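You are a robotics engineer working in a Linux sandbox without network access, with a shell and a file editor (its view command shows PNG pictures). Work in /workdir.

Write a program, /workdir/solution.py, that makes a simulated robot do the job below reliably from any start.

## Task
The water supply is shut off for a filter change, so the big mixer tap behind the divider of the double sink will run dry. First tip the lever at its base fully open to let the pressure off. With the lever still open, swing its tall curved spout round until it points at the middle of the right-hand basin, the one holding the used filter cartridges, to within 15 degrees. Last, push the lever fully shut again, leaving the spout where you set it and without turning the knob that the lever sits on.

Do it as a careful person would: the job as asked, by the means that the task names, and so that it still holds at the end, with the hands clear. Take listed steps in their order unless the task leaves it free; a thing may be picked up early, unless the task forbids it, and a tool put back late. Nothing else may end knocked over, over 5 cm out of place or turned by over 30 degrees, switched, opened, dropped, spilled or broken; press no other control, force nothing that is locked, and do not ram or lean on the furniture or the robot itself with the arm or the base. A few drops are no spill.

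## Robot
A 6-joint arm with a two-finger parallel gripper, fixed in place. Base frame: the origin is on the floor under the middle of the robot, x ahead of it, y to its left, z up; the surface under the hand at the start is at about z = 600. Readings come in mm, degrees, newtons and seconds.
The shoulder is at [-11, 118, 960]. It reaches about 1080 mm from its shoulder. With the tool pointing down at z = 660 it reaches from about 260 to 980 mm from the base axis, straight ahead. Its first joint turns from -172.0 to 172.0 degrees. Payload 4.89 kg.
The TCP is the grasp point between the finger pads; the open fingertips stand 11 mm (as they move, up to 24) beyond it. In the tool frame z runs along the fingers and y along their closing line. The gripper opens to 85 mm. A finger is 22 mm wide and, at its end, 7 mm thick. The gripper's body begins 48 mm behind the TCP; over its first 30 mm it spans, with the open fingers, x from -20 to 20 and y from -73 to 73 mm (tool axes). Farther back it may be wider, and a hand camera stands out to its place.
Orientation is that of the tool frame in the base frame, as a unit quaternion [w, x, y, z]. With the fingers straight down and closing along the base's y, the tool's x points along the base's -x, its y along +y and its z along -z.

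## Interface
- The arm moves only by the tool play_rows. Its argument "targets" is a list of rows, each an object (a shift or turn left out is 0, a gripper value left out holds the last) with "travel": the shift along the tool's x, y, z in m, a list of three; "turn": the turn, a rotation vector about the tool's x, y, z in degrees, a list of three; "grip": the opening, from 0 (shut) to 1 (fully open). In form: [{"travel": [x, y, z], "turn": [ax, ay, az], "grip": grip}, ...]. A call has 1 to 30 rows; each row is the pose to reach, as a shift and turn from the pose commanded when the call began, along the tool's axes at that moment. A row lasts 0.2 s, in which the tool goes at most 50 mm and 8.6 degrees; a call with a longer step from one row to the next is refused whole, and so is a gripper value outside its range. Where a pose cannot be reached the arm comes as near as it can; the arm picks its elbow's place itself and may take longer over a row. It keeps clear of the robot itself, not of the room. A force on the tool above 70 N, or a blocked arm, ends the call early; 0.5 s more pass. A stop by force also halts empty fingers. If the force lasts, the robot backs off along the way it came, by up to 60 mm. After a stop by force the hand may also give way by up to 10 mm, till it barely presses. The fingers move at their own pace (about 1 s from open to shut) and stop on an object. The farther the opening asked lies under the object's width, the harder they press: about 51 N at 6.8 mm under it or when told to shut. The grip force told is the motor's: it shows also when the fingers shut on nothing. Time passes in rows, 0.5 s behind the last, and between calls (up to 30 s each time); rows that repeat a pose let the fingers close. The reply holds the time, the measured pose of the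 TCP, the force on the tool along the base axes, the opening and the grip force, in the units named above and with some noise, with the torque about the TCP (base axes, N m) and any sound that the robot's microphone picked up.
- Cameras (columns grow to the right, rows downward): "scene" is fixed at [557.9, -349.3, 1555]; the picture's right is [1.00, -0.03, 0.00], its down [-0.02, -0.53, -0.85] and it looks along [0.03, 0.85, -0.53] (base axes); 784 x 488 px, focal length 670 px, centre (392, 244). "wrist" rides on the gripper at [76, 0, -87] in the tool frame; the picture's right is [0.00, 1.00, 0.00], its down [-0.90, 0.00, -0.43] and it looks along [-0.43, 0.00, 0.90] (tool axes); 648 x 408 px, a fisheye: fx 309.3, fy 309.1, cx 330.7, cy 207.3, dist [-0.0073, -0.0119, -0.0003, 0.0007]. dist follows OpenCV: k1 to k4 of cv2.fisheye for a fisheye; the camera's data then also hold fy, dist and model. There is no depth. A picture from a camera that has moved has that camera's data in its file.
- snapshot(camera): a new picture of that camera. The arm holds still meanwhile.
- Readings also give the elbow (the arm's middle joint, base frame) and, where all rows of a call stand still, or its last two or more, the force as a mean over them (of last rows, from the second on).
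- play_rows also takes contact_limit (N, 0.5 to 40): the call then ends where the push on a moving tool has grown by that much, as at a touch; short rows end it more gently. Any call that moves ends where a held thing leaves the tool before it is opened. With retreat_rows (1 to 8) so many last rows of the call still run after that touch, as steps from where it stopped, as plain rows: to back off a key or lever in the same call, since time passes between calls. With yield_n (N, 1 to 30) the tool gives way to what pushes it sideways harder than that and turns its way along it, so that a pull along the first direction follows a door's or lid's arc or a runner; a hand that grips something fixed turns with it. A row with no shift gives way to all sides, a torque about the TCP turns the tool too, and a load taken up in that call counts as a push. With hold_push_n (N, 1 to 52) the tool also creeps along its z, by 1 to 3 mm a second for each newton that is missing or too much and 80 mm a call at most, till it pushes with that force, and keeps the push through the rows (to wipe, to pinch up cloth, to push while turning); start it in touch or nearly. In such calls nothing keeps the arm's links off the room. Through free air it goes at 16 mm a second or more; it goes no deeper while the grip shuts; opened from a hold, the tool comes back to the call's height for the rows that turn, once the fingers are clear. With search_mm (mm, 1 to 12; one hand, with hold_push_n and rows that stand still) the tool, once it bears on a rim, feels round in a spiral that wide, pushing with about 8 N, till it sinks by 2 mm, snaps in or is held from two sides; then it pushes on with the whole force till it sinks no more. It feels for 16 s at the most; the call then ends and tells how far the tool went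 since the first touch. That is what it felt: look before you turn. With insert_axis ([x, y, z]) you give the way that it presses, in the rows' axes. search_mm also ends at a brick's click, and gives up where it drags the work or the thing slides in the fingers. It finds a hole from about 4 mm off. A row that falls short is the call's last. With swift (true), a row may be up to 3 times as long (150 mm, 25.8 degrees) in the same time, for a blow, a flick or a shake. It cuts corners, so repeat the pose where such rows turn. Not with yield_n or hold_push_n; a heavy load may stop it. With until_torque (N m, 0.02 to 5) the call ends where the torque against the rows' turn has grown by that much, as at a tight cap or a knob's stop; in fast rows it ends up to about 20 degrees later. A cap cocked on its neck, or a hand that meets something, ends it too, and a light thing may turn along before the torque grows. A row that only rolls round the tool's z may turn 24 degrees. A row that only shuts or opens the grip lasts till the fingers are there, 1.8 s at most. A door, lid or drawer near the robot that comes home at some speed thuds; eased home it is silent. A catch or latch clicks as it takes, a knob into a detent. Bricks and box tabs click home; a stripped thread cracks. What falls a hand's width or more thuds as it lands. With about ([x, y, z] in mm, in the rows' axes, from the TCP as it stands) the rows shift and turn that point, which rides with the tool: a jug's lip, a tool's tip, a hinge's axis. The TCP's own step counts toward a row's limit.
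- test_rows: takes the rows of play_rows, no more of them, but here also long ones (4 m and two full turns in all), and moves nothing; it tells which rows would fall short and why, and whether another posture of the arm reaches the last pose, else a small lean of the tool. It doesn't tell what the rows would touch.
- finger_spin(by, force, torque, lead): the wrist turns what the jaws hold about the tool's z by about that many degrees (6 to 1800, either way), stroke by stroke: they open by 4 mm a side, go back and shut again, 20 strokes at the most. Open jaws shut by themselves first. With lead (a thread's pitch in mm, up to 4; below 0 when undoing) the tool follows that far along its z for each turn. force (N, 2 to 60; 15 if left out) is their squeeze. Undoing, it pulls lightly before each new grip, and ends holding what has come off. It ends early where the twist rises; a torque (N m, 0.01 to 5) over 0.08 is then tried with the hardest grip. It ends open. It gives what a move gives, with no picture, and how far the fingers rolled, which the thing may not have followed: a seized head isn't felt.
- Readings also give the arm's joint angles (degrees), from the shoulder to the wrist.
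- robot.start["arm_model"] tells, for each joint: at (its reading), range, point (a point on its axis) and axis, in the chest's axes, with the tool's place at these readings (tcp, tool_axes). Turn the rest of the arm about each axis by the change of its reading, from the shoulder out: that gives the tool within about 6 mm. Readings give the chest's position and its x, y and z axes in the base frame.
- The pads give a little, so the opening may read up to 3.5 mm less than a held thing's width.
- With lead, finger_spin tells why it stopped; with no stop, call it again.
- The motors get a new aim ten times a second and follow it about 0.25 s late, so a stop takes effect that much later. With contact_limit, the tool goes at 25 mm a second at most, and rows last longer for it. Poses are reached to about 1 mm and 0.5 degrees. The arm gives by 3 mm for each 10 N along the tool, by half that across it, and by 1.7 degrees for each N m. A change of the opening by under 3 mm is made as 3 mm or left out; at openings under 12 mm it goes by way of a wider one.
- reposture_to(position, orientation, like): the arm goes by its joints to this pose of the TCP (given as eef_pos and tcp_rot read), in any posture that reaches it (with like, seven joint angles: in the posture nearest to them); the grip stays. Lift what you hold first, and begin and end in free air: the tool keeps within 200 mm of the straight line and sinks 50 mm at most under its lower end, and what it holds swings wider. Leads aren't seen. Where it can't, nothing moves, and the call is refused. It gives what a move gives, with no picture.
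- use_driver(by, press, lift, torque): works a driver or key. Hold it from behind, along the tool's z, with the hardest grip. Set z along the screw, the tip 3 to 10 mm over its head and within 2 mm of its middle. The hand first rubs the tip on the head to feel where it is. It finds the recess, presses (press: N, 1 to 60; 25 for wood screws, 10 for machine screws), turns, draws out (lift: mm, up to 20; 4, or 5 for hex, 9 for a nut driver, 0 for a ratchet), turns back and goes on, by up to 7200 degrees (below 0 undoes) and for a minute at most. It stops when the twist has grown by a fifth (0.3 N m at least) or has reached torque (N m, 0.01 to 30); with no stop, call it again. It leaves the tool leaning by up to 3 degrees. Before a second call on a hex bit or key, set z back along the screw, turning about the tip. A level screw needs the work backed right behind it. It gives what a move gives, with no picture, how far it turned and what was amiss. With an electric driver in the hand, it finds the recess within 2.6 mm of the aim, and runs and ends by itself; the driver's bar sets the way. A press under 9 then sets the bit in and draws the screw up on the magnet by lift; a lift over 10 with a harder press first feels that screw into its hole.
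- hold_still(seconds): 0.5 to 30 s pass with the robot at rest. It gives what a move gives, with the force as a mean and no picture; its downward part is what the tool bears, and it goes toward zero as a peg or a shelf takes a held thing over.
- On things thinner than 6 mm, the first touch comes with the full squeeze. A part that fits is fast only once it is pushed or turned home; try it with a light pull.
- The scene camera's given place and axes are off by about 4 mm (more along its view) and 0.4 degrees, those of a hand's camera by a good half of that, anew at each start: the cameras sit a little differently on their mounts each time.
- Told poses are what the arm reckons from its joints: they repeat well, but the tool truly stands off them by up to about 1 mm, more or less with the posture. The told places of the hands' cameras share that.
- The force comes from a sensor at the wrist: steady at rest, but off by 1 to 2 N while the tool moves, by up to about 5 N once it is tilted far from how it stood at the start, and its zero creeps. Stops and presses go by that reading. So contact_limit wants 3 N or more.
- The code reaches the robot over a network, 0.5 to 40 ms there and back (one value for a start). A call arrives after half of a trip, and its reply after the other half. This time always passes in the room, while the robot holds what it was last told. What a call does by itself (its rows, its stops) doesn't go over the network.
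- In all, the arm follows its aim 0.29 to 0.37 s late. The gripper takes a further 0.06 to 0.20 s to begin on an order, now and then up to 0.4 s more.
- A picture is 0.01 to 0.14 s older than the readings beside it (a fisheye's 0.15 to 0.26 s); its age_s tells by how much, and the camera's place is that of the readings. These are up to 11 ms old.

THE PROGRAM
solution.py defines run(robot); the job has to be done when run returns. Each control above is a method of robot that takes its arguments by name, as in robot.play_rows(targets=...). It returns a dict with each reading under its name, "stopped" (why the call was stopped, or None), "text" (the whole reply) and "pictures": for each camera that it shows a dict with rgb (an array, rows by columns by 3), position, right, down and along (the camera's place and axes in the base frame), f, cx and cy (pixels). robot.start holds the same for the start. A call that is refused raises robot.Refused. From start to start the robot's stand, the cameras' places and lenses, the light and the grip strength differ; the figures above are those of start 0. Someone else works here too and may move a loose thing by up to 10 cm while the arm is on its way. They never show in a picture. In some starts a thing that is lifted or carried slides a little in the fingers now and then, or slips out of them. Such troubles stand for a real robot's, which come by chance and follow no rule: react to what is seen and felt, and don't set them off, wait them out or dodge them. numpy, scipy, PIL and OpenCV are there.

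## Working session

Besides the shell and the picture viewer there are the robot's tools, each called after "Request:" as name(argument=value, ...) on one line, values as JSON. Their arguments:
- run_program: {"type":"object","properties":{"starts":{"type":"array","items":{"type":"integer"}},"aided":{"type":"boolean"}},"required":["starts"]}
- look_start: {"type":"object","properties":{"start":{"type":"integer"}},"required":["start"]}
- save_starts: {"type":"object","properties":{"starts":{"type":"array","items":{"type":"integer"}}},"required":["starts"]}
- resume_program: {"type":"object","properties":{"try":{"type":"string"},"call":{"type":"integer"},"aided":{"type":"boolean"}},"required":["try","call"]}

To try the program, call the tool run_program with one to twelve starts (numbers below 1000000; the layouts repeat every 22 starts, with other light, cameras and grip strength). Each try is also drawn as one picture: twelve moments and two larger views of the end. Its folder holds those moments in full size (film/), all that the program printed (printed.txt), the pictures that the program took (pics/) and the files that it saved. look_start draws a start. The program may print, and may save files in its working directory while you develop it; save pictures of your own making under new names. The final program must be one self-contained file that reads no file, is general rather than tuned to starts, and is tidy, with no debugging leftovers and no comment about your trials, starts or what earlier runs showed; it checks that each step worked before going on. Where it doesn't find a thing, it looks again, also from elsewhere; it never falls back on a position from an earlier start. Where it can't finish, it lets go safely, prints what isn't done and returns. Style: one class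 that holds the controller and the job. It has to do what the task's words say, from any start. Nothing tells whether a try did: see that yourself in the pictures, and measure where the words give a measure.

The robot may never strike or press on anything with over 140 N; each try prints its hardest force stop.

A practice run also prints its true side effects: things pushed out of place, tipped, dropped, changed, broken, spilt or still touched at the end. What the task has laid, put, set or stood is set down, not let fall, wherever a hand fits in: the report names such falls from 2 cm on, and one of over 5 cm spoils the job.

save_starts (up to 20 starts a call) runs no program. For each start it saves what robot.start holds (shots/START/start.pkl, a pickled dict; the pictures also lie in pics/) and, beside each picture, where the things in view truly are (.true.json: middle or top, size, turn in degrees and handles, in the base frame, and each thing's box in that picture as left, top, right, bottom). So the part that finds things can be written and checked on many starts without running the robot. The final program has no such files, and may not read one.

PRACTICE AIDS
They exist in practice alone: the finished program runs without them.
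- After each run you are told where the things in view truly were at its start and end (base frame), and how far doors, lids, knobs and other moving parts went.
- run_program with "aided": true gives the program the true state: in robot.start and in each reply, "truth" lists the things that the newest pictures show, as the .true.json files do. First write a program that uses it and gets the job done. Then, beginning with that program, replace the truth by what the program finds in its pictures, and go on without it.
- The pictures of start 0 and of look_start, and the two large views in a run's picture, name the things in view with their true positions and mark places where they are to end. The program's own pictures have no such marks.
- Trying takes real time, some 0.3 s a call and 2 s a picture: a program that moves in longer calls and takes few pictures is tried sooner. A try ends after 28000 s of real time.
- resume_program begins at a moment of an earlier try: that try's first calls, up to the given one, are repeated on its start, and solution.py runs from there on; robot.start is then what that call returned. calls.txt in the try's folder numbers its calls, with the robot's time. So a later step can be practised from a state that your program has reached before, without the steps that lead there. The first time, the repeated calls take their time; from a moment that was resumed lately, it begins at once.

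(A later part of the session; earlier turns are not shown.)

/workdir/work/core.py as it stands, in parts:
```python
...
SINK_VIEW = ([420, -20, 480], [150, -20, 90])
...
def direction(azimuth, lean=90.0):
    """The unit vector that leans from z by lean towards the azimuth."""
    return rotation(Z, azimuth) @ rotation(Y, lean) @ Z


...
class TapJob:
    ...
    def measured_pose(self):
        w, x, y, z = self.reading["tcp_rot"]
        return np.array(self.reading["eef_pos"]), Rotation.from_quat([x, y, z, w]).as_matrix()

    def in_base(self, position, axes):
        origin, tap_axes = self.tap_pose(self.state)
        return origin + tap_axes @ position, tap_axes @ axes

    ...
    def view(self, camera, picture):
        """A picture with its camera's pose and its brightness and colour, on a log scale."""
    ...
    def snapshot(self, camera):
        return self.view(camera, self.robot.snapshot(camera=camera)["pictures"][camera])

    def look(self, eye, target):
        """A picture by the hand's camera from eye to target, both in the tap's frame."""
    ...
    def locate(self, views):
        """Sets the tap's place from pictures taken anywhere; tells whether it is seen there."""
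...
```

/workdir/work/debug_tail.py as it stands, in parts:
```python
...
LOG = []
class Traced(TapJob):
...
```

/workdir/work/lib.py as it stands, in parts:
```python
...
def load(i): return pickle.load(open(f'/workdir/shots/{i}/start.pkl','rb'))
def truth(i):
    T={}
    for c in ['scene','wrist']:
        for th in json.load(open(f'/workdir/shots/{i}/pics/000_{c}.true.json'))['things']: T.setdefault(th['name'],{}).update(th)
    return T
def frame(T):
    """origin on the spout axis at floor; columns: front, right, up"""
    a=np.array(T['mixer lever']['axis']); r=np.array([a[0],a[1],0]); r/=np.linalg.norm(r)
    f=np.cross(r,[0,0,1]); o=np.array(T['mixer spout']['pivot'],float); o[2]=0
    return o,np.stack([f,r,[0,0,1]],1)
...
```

```bash
cd /workdir/work && python3 -c "
from lib import *
import os
np.set_printoptions(suppress=True,linewidth=200,precision=0)
ids=sorted(int(d) for d in os.listdir('../shots'))
s=load(0); print(s.keys())
for i in ids:
    s=load(i); ja=np.array([v for k,v in s.items() if 'joint' in k][0])
    o,F=frame(truth(i))
    l=(np.array(s['eef_pos'])-o)@F
    st='C' if o[1]<0 else 'A' if o[0]>770 else 'B'
    print(i,i%22,st,ja,np.array(s['eef_pos']),l, '***' if ja[5]<0 or ja[3]<30 or abs(ja[5]-90)>5 else '')
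"

```

```text
dict_keys(['stopped', 'text', 'clock', 'eef_pos', 'tcp_rot', 'wrist_force', 'torque', 'finger_gap', 'grasp_force', 'joint angles', 'elbow', 'chest position', 'chest axes', 'pictures', 'arm_model'])
0 0 A [ 31. -12.   0.  84.  72.  90.  31.] [ 320.  314. 1256.] [ 378. -303. 1256.] 
1 1 B [-41. -12.   0.  77.  65.  90. -41.] [ 424. -140. 1300.] [ 575.  141. 1300.] 
2 2 C [-54. -19.   0.  81.  62.  90. -54.] [ 348. -172. 1305.] [ 458. -432. 1305.] 
3 3 A [-22. -21.   0.  84.  64.  90. -23.] [ 388.   10. 1290.] [ 545.  -40. 1290.] 
4 4 B [56. -6.  0. 83. 77. 90. 56.] [ 192.  434. 1230.] [ 333. -430. 1230.] 
5 5 C [-58. -18.   0.  78.  60.  90. -58.] [ 336. -194. 1318.] [ 451. -409. 1318.] 
6 6 A [-20.  -4.   0.  79.  75.  90. -20.] [ 524.  -28. 1245.] [ 476.   83. 1245.] 
7 7 B [17.  0.  0. 78. 78. 90. 17.] [ 487.  268. 1224.] [ 242. -103. 1224.] 
8 8 C [-102.   -6.    0.   88.   83.   90. -102.] [  95. -465. 1190.] [ 430.  -47. 1190.] 
9 9 A [-22. -12.   0.  87.  75.  90. -22.] [ 473.  -23. 1237.] [ 508.   43. 1237.] 
10 10 B [ 23. -14.   0.  91.  77.  90.  23.] [ 357.  275. 1218.] [ 329. -200. 1218.] 
11 11 C [-114.   10.    0.   65.   75.   90. -114.] [ -43. -559. 1237.] [ 461.  117. 1237.] 
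12 12 A [-43. -10.   0.  82.  72.  90. -43.] [ 442. -175. 1262.] [ 638.  128. 1262.] 
13 13 B [43. -7.  0. 80. 72. 90. 43.] [ 276.  386. 1258.] [ 308. -336. 1258.] 
14 14 C [-86.  -4.   0.  80.  76.  90. -86.] [ 226. -441. 1235.] [ 354. -157. 1235.] 
15 15 B [ 4. -0.  0. 80. 80. 90.  4.] [ 535.  166. 1210.] [ 281.    3. 1210.] 
16 16 C [-87.  -4.   0.  69.  65.  90. -87.] [ 217. -422. 1306.] [ 374. -163. 1306.] 
17 17 B [25. -9.  0. 83. 74. 90. 25.] [ 373.  292. 1246.] [ 305. -201. 1246.] 
18 18 C [-12.  -8.   0.  85.  77.  90. -12.] [ 501.   41. 1230.] [ 501. -692. 1230.] 
19 19 B [ -7. -11.   0.  82.  72.  90.  -7.] [ 467.   83. 1260.] [ 387.   14. 1260.] 
20 20 C [-105.   -1.    0.   79.   79.   90. -105.] [  67. -497. 1221.] [ 427.   -4. 1221.] 
21 21 C [-65.  -7.   0.  75.  68.  90. -65.] [ 354. -317. 1286.] [ 352. -334. 1286.] 
22 0 A [-43.   0.   0.  79.  79.  90. -42.] [ 510. -232. 1216.] [ 630.  217. 1216.] 
23 1 B [30. -8.  0. 80. 73. 90. 30.] [ 355.  325. 1255.] [ 295. -236. 1255.] 
24 2 C [-101.   -2.    0.   80.   78.   90. -101.] [ 100. -486. 1223.] [ 412.  -35. 1223.] 
25 3 A [34. -8.  0. 80. 72. 90. 34.] [ 327.  344. 1261.] [ 352. -320. 1261.] 
26 4 B [ 33. -17.   0.  80.  63.  90.  33.] [ 260.  288. 1303.] [ 389. -277. 1303.] 
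27 5 C [-94.  -4.   0.  87.  83.  90. -94.] [ 164. -466. 1190.] [ 380.  -95. 1190.] 
28 6 A [ 13. -11.   0.  86.  76.  90.  13.] [ 421.  219. 1232.] [ 374. -165. 1232.] 
29 7 B [45. -7.  0. 82. 75. 90. 45.] [ 261.  396. 1243.] [ 312. -353. 1243.] 
30 8 C [-73.  -9.   0.  88.  79.  90. -73.] [ 308. -361. 1214.] [ 353. -270. 1214.] 
31 9 A [29. -8.  0. 81. 72. 90. 29.] [ 354.  315. 1259.] [ 352. -281. 1259.] 
32 10 B [-45. -19.   0.  78.  60.  90. -45.] [ 370. -118. 1318.] [ 599.   87. 1318.] 
33 11 C [-113.   -1.    0.   77.   76.   90. -113.] [  -4. -489. 1237.] [ 483.   40. 1237.] 
34 12 A [  3. -12.   0.  89.  78.  90.   3.] [ 448.  156. 1220.] [ 400. -101. 1220.] 
35 13 B [-31. -12.   0.  87.  76.  90. -31.] [ 466.  -91. 1232.] [ 511.  136. 1232.] 
36 14 C [-115.   -5.    0.   88.   83.   90. -115.] [ -10. -464. 1190.] [ 505.   27. 1190.] 
37 15 B [-11.  -6.   0.  78.  72.  90. -11.] [ 504.   52. 1262.] [ 383.   62. 1262.] 
38 16 C [-67.  -6.   0.  72.  66.  90. -67.] [ 344. -325. 1301.] [ 352. -322. 1301.] 
39 17 B [-47. -15.   0.  84.  69.  90. -47.] [ 402. -172. 1267.] [ 614.  149. 1267.] 
40 18 C [-79. -18.   0.  83.  65.  90. -79.] [ 254. -293. 1286.] [ 439. -281. 1286.] 
41 19 B [ 34. -15.   0.  92.  77.  90.  33.] [ 298.  318. 1215.] [ 341. -272. 1215.] 
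42 20 C [-49.  -4.   0.  81.  77.  90. -49.] [ 457. -251. 1232.] [ 325. -454. 1232.] 
43 21 C [-94.  -6.   0.  89.  83.  90. -94.] [ 166. -451. 1190.] [ 389. -107. 1190.] 
44 0 A [ 14. -10.   0.  82.  72.  90.  14.] [ 418.  224. 1258.] [ 372. -172. 1258.] 
45 1 B [-12. -11.   0.  82.  71.  90. -12.] [ 472.   52. 1263.] [ 406.   39. 1263.] 
46 2 C [-97.   7.   0.  70.  77.  90. -97.] [ 124. -546. 1229.] [ 352.  -10. 1229.] 
47 3 A [ 10. -19.   0.  81.  62.  90.  10.] [ 342.  183. 1304.] [ 454. -196. 1304.] 
48 4 B [-21. -12.   0.  88.  76.  90. -21.] [ 474.  -19. 1229.] [ 454.   90. 1229.] 
49 5 C [-12.  -8.   0.  85.  77.  90. -12.] [ 501.   42. 1230.] [ 501. -692. 1230.] 
50 6 A [-43.  -9.   0.  76.  67.  90. -43.] [ 437. -169. 1292.] [ 637.  121. 1292.] 
51 7 B [-40.  -9.   0.  78.  68.  90. -40.] [ 449. -150. 1282.] [ 565.  167. 1282.] 
52 8 C [-64. -19.   0.  83.  64.  90. -64.] [ 316. -226. 1292.] [ 443. -373. 1292.] 
53 9 A [ 20. -12.   0.  89.  77.  90.  20.] [ 385.  261. 1221.] [ 369. -221. 1221.] 
54 10 B [29. -9.  0. 81. 73. 90. 29.] [ 354.  316. 1255.] [ 302. -232. 1255.] 
55 11 C [-126.   52.    0.    7.  238.  -90.   54.] [-164. -536. 1190.] [ 563.  187. 1190.] ***
56 12 A [-14. -11.   0.  83.  72.  90. -14.] [ 473.   32. 1254.] [ 469.    4. 1254.] 
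57 13 B [ 25. -19.   0.  83.  65.  90.  25.] [ 292.  255. 1289.] [ 389. -231. 1289.] 
58 14 C [-72.  -5.   0.  70.  64.  90. -72.] [ 317. -353. 1310.] [ 352. -283. 1310.] 
59 15 B [ 27. -18.   0.  83.  65.  90.  27.] [ 283.  266. 1287.] [ 387. -246. 1287.] 
60 16 C [-47.   1.   0.  78.  79.  90. -47.] [ 494. -266. 1221.] [ 289. -469. 1221.] 
61 17 B [-21. -12.   0.  86.  74.  90. -21.] [ 474.  -13. 1240.] [ 450.   87. 1240.] 
62 18 C [-106.   -4.    0.   87.   83.   90. -106.] [  60. -479. 1190.] [ 445.  -12. 1190.] 
63 19 B [-36.   0.   0.  80.  80.  90. -36.] [ 533. -176. 1211.] [ 524.  244. 1211.] 
64 20 C [-114.   12.    0.   70.   82.   90. -114.] [ -55. -580. 1190.] [ 455.  140. 1190.] 
65 21 C [-56. -20.   0.  84.  64.  90. -56.] [ 342. -182. 1287.] [ 455. -421. 1287.] 
68 2 C [-51. -13.   0.  75.  63.  90. -51.] [ 388. -191. 1313.] [ 416. -448. 1313.] 
71 5 C [-90.   4.   0.  79.  83.  90. -90.] [ 195. -516. 1190.] [ 323.  -81. 1190.] 
74 8 C [-52.  -9.   0.  80.  71.  90. -52.] [ 412. -233. 1267.] [ 369. -435. 1267.] 
77 11 C [-61.  -8.   0.  76.  68.  90. -61.] [ 374. -292. 1285.] [ 355. -366. 1285.] 
80 14 C [-114.    9.    0.   74.   82.   90. -114.] [ -41. -559. 1190.] [ 459.  116. 1190.] 
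82 16 C [-129.   54.    0.    2.  236.  -90.   51.] [-195. -524. 1190.] [ 593.  200. 1190.] ***
84 18 C [-79.  -7.   0.  80.  73.  90. -79.] [ 270. -389. 1252.] [ 359. -224. 1252.] 
86 20 C [-63.  -7.   0.  75.  68.  90. -63.] [ 364. -304. 1288.] [ 353. -351. 1288.] 
87 21 C [-62.   4.   0.  67.  71.  90. -62.] [ 411. -381. 1270.] [ 266. -329. 1270.] 
90 2 C [-84.  -8.   0.  85.  77.  90. -84.] [ 240. -409. 1225.] [ 367. -189. 1225.] 
93 5 C [-100.   -6.    0.   89.   83.   90. -100.] [ 112. -460. 1190.] [ 422.  -62. 1190.] 
96 8 C [-66.   4.   0.  67.  71.  90. -66.] [ 387. -400. 1271.] [ 270. -299. 1271.] 
99 11 C [-125.   50.    0.    9.  239.  -90.   55.] [-151. -539. 1190.] [ 551.  180. 1190.] ***
109 21 C [-114.    9.    0.   74.   82.   90. -114.] [ -44. -559. 1190.] [ 462.  118. 1190.] 
112 2 C [-90. -17.   0.  86.  68.  90. -90.] [ 194. -336. 1270.] [ 451. -208. 1270.] 
115 5 C [-87.  -5.   0.  75.  70.  90. -87.] [ 219. -421. 1276.] [ 374. -166. 1276.] 
118 8 C [-88.  -6.   0.  78.  72.  90. -88.] [ 205. -427. 1262.] [ 379. -151. 1262.] 
121 11 C [-120.   46.    0.   16.  243.  -90.   60.] [ -98. -550. 1191.] [ 506.  150. 1191.] ***
124 14 C [-83.  -8.   0.  84.  76.  90. -83.] [ 242. -408. 1232.] [ 366. -191. 1232.] 
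126 16 C [-68. -17.   0.  78.  60.  90. -68.] [ 303. -244. 1318.] [ 440. -350. 1318.] 
128 18 C [-115.   -3.    0.   82.   79.   90. -115.] [ -17. -474. 1220.] [ 502.   39. 1220.] 
130 20 C [-105.   -1.    0.   84.   83.   90. -106.] [  61. -498. 1190.] [ 430.    1. 1190.] 
131 21 C [-12.  -8.   0.  85.  77.  90. -12.] [ 501.   42. 1230.] [ 501. -692. 1230.] 
134 2 C [-68.  -6.   0.  82.  76.  90. -68.] [ 348. -356. 1233.] [ 328. -303. 1233.] 
137 5 C [-71.  -6.   0.  71.  65.  90. -71.] [ 322. -348. 1304.] [ 352. -290. 1304.] 
140 8 C [-92.  -7.   0.  84.  78.  90. -92.] [ 182. -438. 1223.] [ 387. -127. 1223.] 
143 11 C [-110.   -5.    0.   88.   83.   90. -110.] [  35. -473. 1190.] [ 467.    2. 1190.] 
146 14 C [-115.   -5.    0.   82.   77.   90. -115.] [  -8. -458. 1231.] [ 508.   21. 1231.] 
148 16 C [-91.  -8.   0.  90.  83.  90. -91.] [ 188. -436. 1190.] [ 385. -133. 1190.] 
150 18 C [-46.  -3.   0.  78.  76.  90. -46.] [ 477. -232. 1240.] [ 324. -481. 1240.] 
152 20 C [-12.  -8.   0.  85.  77.  90. -12.] [ 502.   42. 1230.] [ 501. -692. 1230.] 
153 21 C [-75. -12.   0.  84.  71.  90. -75.] [ 287. -332. 1257.] [ 388. -277. 1257.] 
156 2 C [-76.  -3.   0.  70.  67.  90. -76.] [ 293. -392. 1297.] [ 342. -239. 1297.] 
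159 5 C [-12.  -8.   0.  85.  77.  90. -12.] [ 501.   41. 1230.] [ 501. -692. 1230.] 
162 8 C [-112.   10.    0.   62.   72.   90. -112.] [ -25. -560. 1256.] [ 447.  105. 1256.] 
165 11 C [-112.    8.    0.   74.   82.   90. -112.] [ -24. -560. 1190.] [ 447.  104. 1190.] 
168 14 C [-88. -16.   0.  80.  64.  90. -88.] [ 208. -328. 1296.] [ 447. -223. 1296.] 
170 16 C [-49.   1.   0.  78.  79.  90. -49.] [ 486. -280. 1219.] [ 285. -454. 1219.] 
172 18 C [-114.    4.    0.   78.   83.   90. -114.] [ -26. -532. 1190.] [ 468.   86. 1190.] 
174 20 C [-12.  -8.   0.  85.  77.  90. -12.] [ 501.   41. 1229.] [ 500. -692. 1229.] 
175 21 C [-57. -12.   0.  86.  75.  90. -57.] [ 388. -254. 1238.] [ 372. -403. 1238.] 
178 2 C [-100.   -6.    0.   84.   78.   90. -100.] [ 118. -460. 1222.] [ 417.  -67. 1222.] 
181 5 C [-80.  -7.   0.  78.  71.  90. -80.] [ 268. -391. 1265.] [ 360. -221. 1265.] 
184 8 C [-115.    0.    0.   83.   83.   90. -115.] [ -24. -504. 1191.] [ 487.   65. 1191.] 
187 11 C [-113.   35.    0.   15.   50.   90. -113.] [ -71. -643. 1320.] [ 422.  196. 1320.] ***
190 14 C [-123.   49.    0.   11.  240.  -90.   57.] [-134. -544. 1190.] [ 536.  171. 1190.] ***
192 16 C [-76.  -9.   0.  88.  79.  90. -76.] [ 290. -376. 1211.] [ 356. -247. 1211.] 
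194 18 C [-126.   52.    0.    6.  238.  -90.   54.] [-165. -536. 1190.] [ 563.  187. 1190.] ***
196 20 C [-72. -12.   0.  81.  69.  90. -72.] [ 304. -314. 1275.] [ 388. -301. 1275.] 
197 21 C [-63. -18.   0.  81.  62.  90. -63.] [ 322. -217. 1304.] [ 445. -382. 1304.] 
200 2 C [-124.   50.    0.   10.  240.  -90.   56.] [-141. -542. 1190.] [ 542.  175. 1190.] ***
203 5 C [-73.  -8.   0.  82.  74.  90. -73.] [ 309. -359. 1250.] [ 353. -273. 1250.] 
206 8 C [-64.  -2.   0.  73.  71.  90. -64.] [ 380. -353. 1270.] [ 307. -328. 1270.] 
209 11 C [-58.   4.   0.  68.  71.  90. -58.] [ 435. -354. 1268.] [ 268. -366. 1268.] 
212 14 C [-12.  -8.   0.  85.  77.  90. -12.] [ 501.   42. 1229.] [ 501. -692. 1229.] 
214 16 C [-113.    7.    0.   66.   72.   90. -114.] [ -22. -532. 1252.] [ 465.   83. 1252.] 
216 18 C [-130.   54.    0.    2.  236.  -90.   50.] [-204. -520. 1189.] [ 602.  203. 1189.] ***
218 20 C [-44.   1.   0.  78.  79.  90. -44.] [ 506. -240. 1219.] [ 298. -497. 1219.] 
219 21 C [-69.  -7.   0.  79.  72.  90. -69.] [ 334. -346. 1260.] [ 346. -300. 1260.] 
222 2 C [-85.  -4.   0.  71.  67.  90. -85.] [ 231. -414. 1297.] [ 370. -179. 1297.] 
```

```bash
cd /workdir && cat > work/exp_tail.py <<'EOF'


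def run(robot):
    job = Traced(robot)
    job.shots = []
    print(robot.start["joint angles"], robot.start["eef_pos"])
    views = [job.view(name, picture) for name, picture in job.reading["pictures"].items()]
    print("locate", job.locate(views), job.state["place"])
    down = np.stack([-X, Y, -Z], axis=1)
    for name, (f, r, z) in dict(a=(450, -60, 450), b=(450, -150, 480)).items():
        pos, _ = job.in_base(np.array([f, r, z]), down)
        az = np.degrees(np.arctan2(pos[1], pos[0]))
        axes = down
        x, y, zz, w = Rotation.from_matrix(axes).as_quat()
        try:
            r = robot.reposture_to(position=pos.tolist(), orientation=[w, x, y, zz], like=[az - 14, -5, 0, 80, 75, 90, az - 14])
            print(r["text"])
            break
        except robot.Refused as e:
            print("refused", e)
    robot.snapshot(camera="scene")
EOF
cat work/core.py work/debug_tail.py work/exp_tail.py > solution.py
```

```text
(no output)
```

Request:
run_program(starts=[55,216,187], aided=true)

```text
start 55: the program ran to its end; ended at 5 s after 3 calls; force stops 0; side effects: none; picture: runs/015_start55/film.png
truly, at the start (base frame, mm): mixer lever middle [303.0, -781.0, 876.0], turned to 0.0 degrees (shut 0.0, open 28.0); mixer spout middle [363.0, -718.0, 1089.0], turned to 0.0 degrees (shut 0.0, open 80.0)
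truly, at the end (base frame, mm): mixer lever middle [303.0, -781.0, 876.0], turned to 0.0 degrees (shut 0.0, open 28.0); mixer spout middle [363.0, -718.0, 1089.0], turned to 0.0 degrees (shut 0.0, open 80.0)
truly, parts that move: mixer lever turns from 0 (shut) to 28 (open) degrees: 0 at the start, 0 to 0 on the way, 0 at the end; mixer spout turns from 0 (shut) to 80 (open) degrees: 0 at the start, 0 to 0 on the way, 0 at the end
[-126.0, 51.5, 0.0, 6.6, 238.1, -90.0, 53.9] [-164.2, -535.9, 1190.1]
locate True [ 364.48 -801.51  789.64  135.03]
refused it found no way there; nothing moved
refused it found no way there; nothing moved

start 216: the program ran to its end; ended at 6 s after 3 calls; force stops 0; side effects: none; picture: runs/015_start216/film.png
truly, at the start (base frame, mm): mixer lever middle [303.0, -781.0, 876.0], turned to 0.0 degrees (shut 0.0, open 28.0); mixer spout middle [363.0, -718.0, 1089.0], turned to 0.0 degrees (shut 0.0, open 80.0)
truly, at the end (base frame, mm): mixer lever middle [303.0, -781.0, 876.0], turned to 0.0 degrees (shut 0.0, open 28.0); mixer spout middle [363.0, -718.0, 1089.0], turned to 0.0 degrees (shut 0.0, open 80.0)
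truly, parts that move: mixer lever turns from 0 (shut) to 28 (open) degrees: 0 at the start, 0 to 0 on the way, 0 at the end; mixer spout turns from 0 (shut) to 80 (open) degrees: 0 at the start, 0 to 0 on the way, 0 at the end
[-130.2, 53.6, 0.0, 2.3, 236.0, -90.0, 49.8] [-203.5, -520.0, 1189.4]
locate True [ 363.6  -801.59  788.8   135.06]
refused it found no way there; nothing moved
refused it found no way there; nothing moved

start 187: the program ran to its end; ended at 5 s after 3 calls; force stops 0; side effects: none; picture: runs/015_start187/film.png
truly, at the start (base frame, mm): mixer lever middle [303.0, -781.0, 876.0], turned to 0.0 degrees (shut 0.0, open 28.0); mixer spout middle [363.0, -718.0, 1089.0], turned to 0.0 degrees (shut 0.0, open 80.0)
truly, at the end (base frame, mm): mixer lever middle [303.0, -781.0, 876.0], turned to 0.0 degrees (shut 0.0, open 28.0); mixer spout middle [363.0, -718.0, 1089.0], turned to 0.0 degrees (shut 0.0, open 80.0)
truly, parts that move: mixer lever turns from 0 (shut) to 28 (open) degrees: 0 at the start, 0 to 0 on the way, 0 at the end; mixer spout turns from 0 (shut) to 80 (open) degrees: 0 at the start, 0 to 0 on the way, 0 at the end
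[-113.3, 34.8, 0.0, 15.0, 49.8, 90.0, -113.3] [-71.1, -642.7, 1319.8]
locate True [ 366.07 -799.04  793.35  135.05]
refused it found no way there; nothing moved
refused it found no way there; nothing moved
```

```bash
cd /workdir && cat > work/exp_tail.py <<'EOF'


def run(robot):
    job = Traced(robot)
    job.shots = []
    print(robot.start["joint angles"], robot.start["eef_pos"])
    p0, a0 = job.command
    down = np.stack([-X, Y, -Z], axis=1)
    for pos in ([90, -442, 1240], [250, -390, 1250], [p0[0], p0[1], 1280], [p0[0] * .9, p0[1] * .9, p0[2]], [-100, -650, 1250], [500, 40, 1230]):
        pos = np.array(pos, float)
        r = robot.test_rows(targets=[{"travel": (a0.T @ (pos - p0) / 1000).tolist()}])
        print(pos, "TEST", r["text"])
    done = False
    for pos in ([90, -442, 1240], [250, -390, 1250], [100, -600, 1300], [-100, -650, 1250], [500, 40, 1230]):
        az = np.degrees(np.arctan2(pos[1], pos[0]))
        for like in ([az - 14, -5, 0, 80, 75, 90, az - 14], None):
            try:
                r = robot.reposture_to(position=pos, orientation=[0, 0, 1, 0], **({"like": like} if like else {}))
                print(pos, like, r["text"])
                done = True
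                break
            except robot.Refused as e:
                print(pos, like is not None, "refused", e)
        if done:
            break
EOF
cat work/core.py work/debug_tail.py work/exp_tail.py > solution.py
```

```text
(no output)
```

Request:
run_program(starts=[55,187,14], aided=true)

```text
start 55: the program ran to its end; ended at 2 s after 8 calls; force stops 0; side effects: none; picture: runs/016_start55/film.png
truly, at the start (base frame, mm): mixer lever middle [303.0, -781.0, 876.0], turned to 0.0 degrees (shut 0.0, open 28.0); mixer spout middle [363.0, -718.0, 1089.0], turned to 0.0 degrees (shut 0.0, open 80.0)
truly, at the end (base frame, mm): mixer lever middle [303.0, -781.0, 876.0], turned to 0.0 degrees (shut 0.0, open 28.0); mixer spout middle [363.0, -718.0, 1089.0], turned to 0.0 degrees (shut 0.0, open 80.0)
truly, parts that move: mixer lever turns from 0 (shut) to 28 (open) degrees: 0 at the start, 0 to 0 on the way, 0 at the end; mixer spout turns from 0 (shut) to 80 (open) degrees: 0 at the start, 0 to 0 on the way, 0 at the end
[-126.0, 51.5, 0.0, 6.6, 238.1, -90.0, 53.9] [-164.2, -535.9, 1190.1]
[  90. -442. 1240.] TEST would fall short: row 1 (row 1: the arm would meet the robot's body; short by 268.0 mm and 0.0 degrees; another posture of the arm reaches the last pose)
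[ 250. -390. 1250.] TEST would fall short: row 1 (row 1: the arm would meet the robot's body; short by 437.0 mm and 0.0 degrees; another posture of the arm reaches the last pose)
[-164.2 -535.9 1280. ] TEST would fall short: row 1 (row 1: joint 3 at its end (1 is at the shoulder); short by 86.0 mm and 0.0 degrees; no clear posture reaches the last pose from here)
[-147.78 -482.31 1190.1 ] TEST would fall short: row 1 (row 1: the arm would meet the robot's body; short by 52.0 mm and 0.0 degrees; no clear posture reaches the last pose from here)
[-100. -650. 1250.] TEST would fall short: row 1 (row 1: joint 3 at its end (1 is at the shoulder); short by 142.0 mm and 0.0 degrees; no clear posture reaches the last pose from here; it does with the tool turned by [-21.0, 21.0, 0.0] degrees about the base axes)
[ 500.   40. 1230.] TEST would fall short: row 1 (row 1: the arm would meet the robot's body; short by 877.0 mm and 0.0 degrees; another posture of the arm reaches the last pose)
[90, -442, 1240] True refused it found no way there; nothing moved
[90, -442, 1240] None clock: 1.9
eef_pos: [90.5, -442.2, 1240.4]
tcp_rot: [0.0, 0.001, 1.0, -0.001]
wrist_force: [-0.4, -0.4, -0.2]
torque: [0.04, -0.05, 0.0]
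finger_gap: 85.3
grasp_force: 0.0
joint angles: [-103.7, 20.8, 0.0, 50.6, 251.4, -90.0, 76.4]
elbow: [31.0, -148.1, 1357.0]
chest position: [0.2, 0.2, 960.2]
chest axes: [[1.0, 0.0002, 0.0], [-0.0002, 1.0, 0.0], [0.0, 0.0, 1.0]]

start 187: the program ran to its end; ended at 2 s after 9 calls; force stops 0; side effects: none; picture: runs/016_start187/film.png
truly, at the start (base frame, mm): mixer lever middle [303.0, -781.0, 876.0], turned to 0.0 degrees (shut 0.0, open 28.0); mixer spout middle [363.0, -718.0, 1089.0], turned to 0.0 degrees (shut 0.0, open 80.0)
truly, at the end (base frame, mm): mixer lever middle [303.0, -781.0, 876.0], turned to 0.0 degrees (shut 0.0, open 28.0); mixer spout middle [363.0, -718.0, 1089.0], turned to 0.0 degrees (shut 0.0, open 80.0)
truly, parts that move: mixer lever turns from 0 (shut) to 28 (open) degrees: 0 at the start, 0 to 0 on the way, 0 at the end; mixer spout turns from 0 (shut) to 80 (open) degrees: 0 at the start, 0 to 0 on the way, 0 at the end
[-113.3, 34.8, 0.0, 15.0, 49.8, 90.0, -113.3] [-71.1, -642.7, 1319.8]
[  90. -442. 1240.] TEST would fall short: row 1 (row 1: the arm would meet the robot's body; short by 268.0 mm and 0.0 degrees; no clear posture reaches the last pose from here; it does with the tool turned by [0.0, 15.0, 0.0] degrees about the base axes)
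[ 250. -390. 1250.] TEST would fall short: row 1 (row 1: the arm would meet the robot's body; short by 412.0 mm and 0.0 degrees; another posture of the arm reaches the last pose)
[ -71.1 -642.7 1280. ] TEST would fall short: row 1 (row 1: the arm would meet the robot's body; short by 37.0 mm and 0.0 degrees; no clear posture reaches the last pose from here; it does with the tool turned by [-21.0, 21.0, 0.0] degrees about the base axes)
[ -63.99 -578.43 1319.8 ] TEST would fall short: row 1 (row 1: the arm would meet the robot's body; short by 63.0 mm and 0.0 degrees; no clear posture reaches the last pose from here; it does with the tool turned by [0.0, 15.0, 0.0] degrees about the base axes)
[-100. -650. 1250.] TEST would fall short: row 1 (row 1: the arm would meet the robot's body; short by 73.0 mm and 0.0 degrees; no clear posture reaches the last pose from here; it does with the tool turned by [-21.0, 21.0, 0.0] degrees about the base axes)
[ 500.   40. 1230.] TEST would fall short: row 1 (row 1: the arm would meet the robot's body; short by 891.0 mm and 0.0 degrees; another posture of the arm reaches the last pose)
[90, -442, 1240] True refused it found no way there; nothing moved
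[90, -442, 1240] False refused it found no way there; nothing moved
[250, -390, 1250] [np.float64(-71.33908727832619), -5, 0, 80, 75, 90, np.float64(-71.33908727832619)] clock: 2.4
eef_pos: [250.1, -389.4, 1249.8]
tcp_rot: [0.0, 0.0, 1.0, -0.001]
wrist_force: [-0.3, -0.6, -0.1]
torque: [0.09, -0.03, 0.0]
finger_gap: 85.1
grasp_force: 0.1
joint angles: [-82.0, -8.6, 0.0, 82.1, 73.5, 90.0, -82.0]
elbow: [58.0, 64.0, 1379.9]
chest position: [-0.1, 0.2, 960.0]
chest axes: [[1.0, 0.0001, 0.0], [-0.0001, 1.0, 0.0], [0.0, 0.0, 1.0]]

start 14: the program ran to its end; ended at 5 s after 8 calls; force stops 0; side effects: none; picture: runs/016_start14/film.png
truly, at the start (base frame, mm): mixer lever middle [303.0, -781.0, 876.0], turned to 0.0 degrees (shut 0.0, open 28.0); mixer spout middle [363.0, -718.0, 1089.0], turned to 0.0 degrees (shut 0.0, open 80.0)
truly, at the end (base frame, mm): mixer lever middle [303.0, -781.0, 876.0], turned to 0.0 degrees (shut 0.0, open 28.0); mixer spout middle [363.0, -718.0, 1089.0], turned to 0.0 degrees (shut 0.0, open 80.0)
truly, parts that move: mixer lever turns from 0 (shut) to 28 (open) degrees: 0 at the start, 0 to 0 on the way, 0 at the end; mixer spout turns from 0 (shut) to 80 (open) degrees: 0 at the start, 0 to 0 on the way, 0 at the end
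[-85.9, -4.0, 0.0, 80.3, 76.4, 90.0, -85.9] [226.3, -440.9, 1234.6]
[  90. -442. 1240.] TEST would fall short: row 1 (row 1: the arm would meet the robot's body; short by 9.0 mm and 0.0 degrees; no clear posture reaches the last pose from here; it does with the tool turned by [-11.0, 11.0, 0.0] degrees about the base axes)
[ 250. -390. 1250.] TEST every row is in reach
[ 226.3 -440.9 1280. ] TEST every row is in reach
[ 203.67 -396.81 1234.6 ] TEST every row is in reach
[-100. -650. 1250.] TEST would fall short: row 1 (row 1: the arm would meet the robot's body; short by 97.0 mm and 0.0 degrees; no clear posture reaches the last pose from here; it does with the tool turned by [-21.0, 21.0, 0.0] degrees about the base axes)
[ 500.   40. 1230.] TEST every row is in reach
[90, -442, 1240] True refused it found no way there; nothing moved
[90, -442, 1240] None clock: 5.0
eef_pos: [90.3, -442.3, 1240.0]
tcp_rot: [0.002, -0.001, 1.0, 0.002]
wrist_force: [-0.1, 0.3, 0.2]
torque: [-0.05, 0.0, 0.01]
finger_gap: 85.2
grasp_force: 0.0
joint angles: [-103.8, 20.9, 0.0, 50.6, 251.2, -89.9, 76.2]
elbow: [30.9, -149.1, 1357.1]
chest position: [-0.0, 0.1, 960.1]
chest axes: [[1.0, 0.0, 0.0], [0.0, 1.0, 0.0], [0.0, 0.0, 1.0]]
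```

View /workdir/runs/016_start14/film.png

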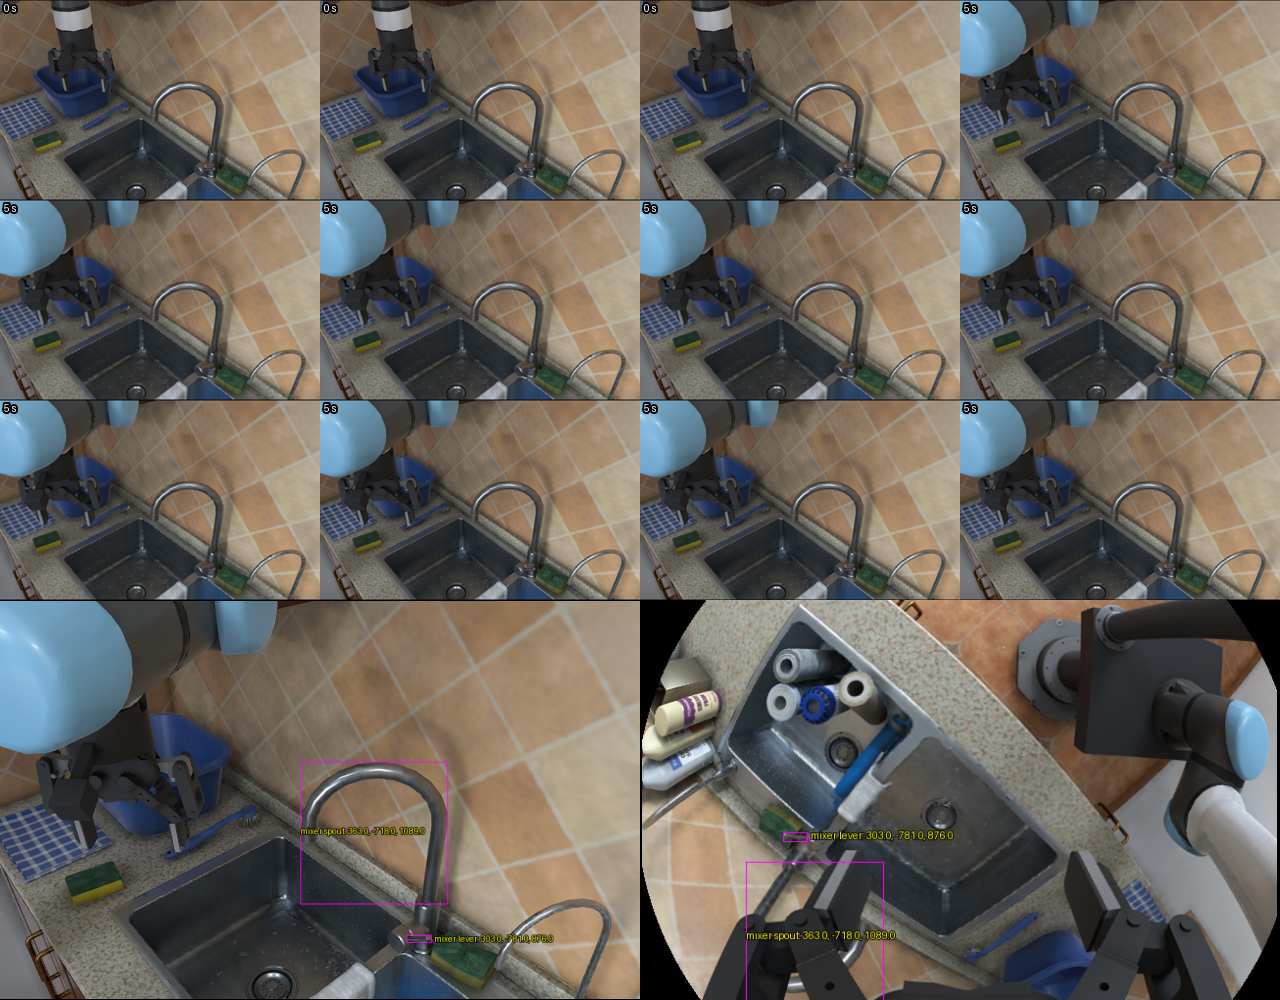

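```bash
cd /workdir && ls runs/016_start14 runs/016_start14/film; python3 -c "
import pickle
for i in (0,1,2,14,55,187):
    s=pickle.load(open(f'shots/{i}/start.pkl','rb')); print(i,s['pictures']['scene']['position'])
print(s['arm_model'])
"
```

```text
runs/016_start14:
calls.txt
film
film.png
pics
printed.txt
solution.py

runs/016_start14/film:
00_0s.png
01_0s.png
02_0s.png
03_5s.png
04_5s.png
05_5s.png
06_5s.png
07_5s.png
08_5s.png
09_5s.png
10_5s.png
11_5s.png
0 [ 557.9 -349.3 1555. ]
1 [1067.4 -213.  1521.3]
2 [-381.  -733.5 1565.7]
14 [-328.7 -655.5 1574.8]
55 [ -270.5 -1096.4  1496.1]
187 [-742.2 -872.9 1704.3]
{'at': [-113.34, 34.79, 0.0, 15.03, 49.85, 89.98, -113.32], 'range': [[-170.0, 170.0], [-95.0, 112.0], [0.0, 0.0], [2.0, 164.0], [-66.0, 273.0], [-170.0, 170.0], [-175.0, 175.0]], 'point': [[60.0, 0.0, 0.0], [186.7, -54.7, 0.0], [186.7, -54.7, 0.0], [-29.7, -225.4, 349.0], [-148.3, -500.4, 601.9], [-31.7, -550.8, 601.9], [-71.3, -642.6, 502.0]], 'axis': [[0.0, 0.0, 1.0], [0.9182, -0.3962, 0.0], [0.0, 0.0, 0.0], [0.9182, -0.3962, 0.0], [-0.9182, 0.3962, 0.0], [0.3962, 0.9182, -0.0005], [0.0001, -0.0005, -1.0]], 'slides': [False, False, False, False, False, False, False], 'tcp': [-71.3, -642.7, 359.9], 'tool_axes': [[-1.0, 0.0004, -0.0001], [0.0004, 1.0, -0.0005], [0.0001, -0.0005, -1.0]]}
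```

```bash
cd /workdir && cat > work/exp_tail.py <<'EOF'


def run(robot):
    job = Traced(robot)
    job.shots = []
    print(robot.start["joint angles"], robot.start["eef_pos"])
    views = [job.view(name, picture) for name, picture in job.reading["pictures"].items()]
    print("locate", job.locate(views), job.state["place"])
    for az, z in ((-45, 1220), (-60, 1220), (-30, 1220), (-60, 1190), (-75, 1190)):
        pos = 440 * direction(az) + z * Z
        try:
            job.reading = robot.reposture_to(position=pos.tolist(), orientation=[0, 0, 1, 0], like=[az - 25, -10, 0, 85, 75, 90, az - 25])
            print(az, z, job.reading["clock"], job.reading["eef_pos"], job.reading["joint angles"], job.reading["stopped"])
            job.command = job.measured_pose()
            break
        except robot.Refused as e:
            print(az, z, "refused", e)
    try:
        job.look(*SINK_VIEW)
        print("at view", job.reading["eef_pos"], job.reading["joint angles"])
    except RuntimeError as e:
        print(e, LOG[-1])
EOF
cat work/core.py work/debug_tail.py work/exp_tail.py > solution.py
```

```text
(no output)
```

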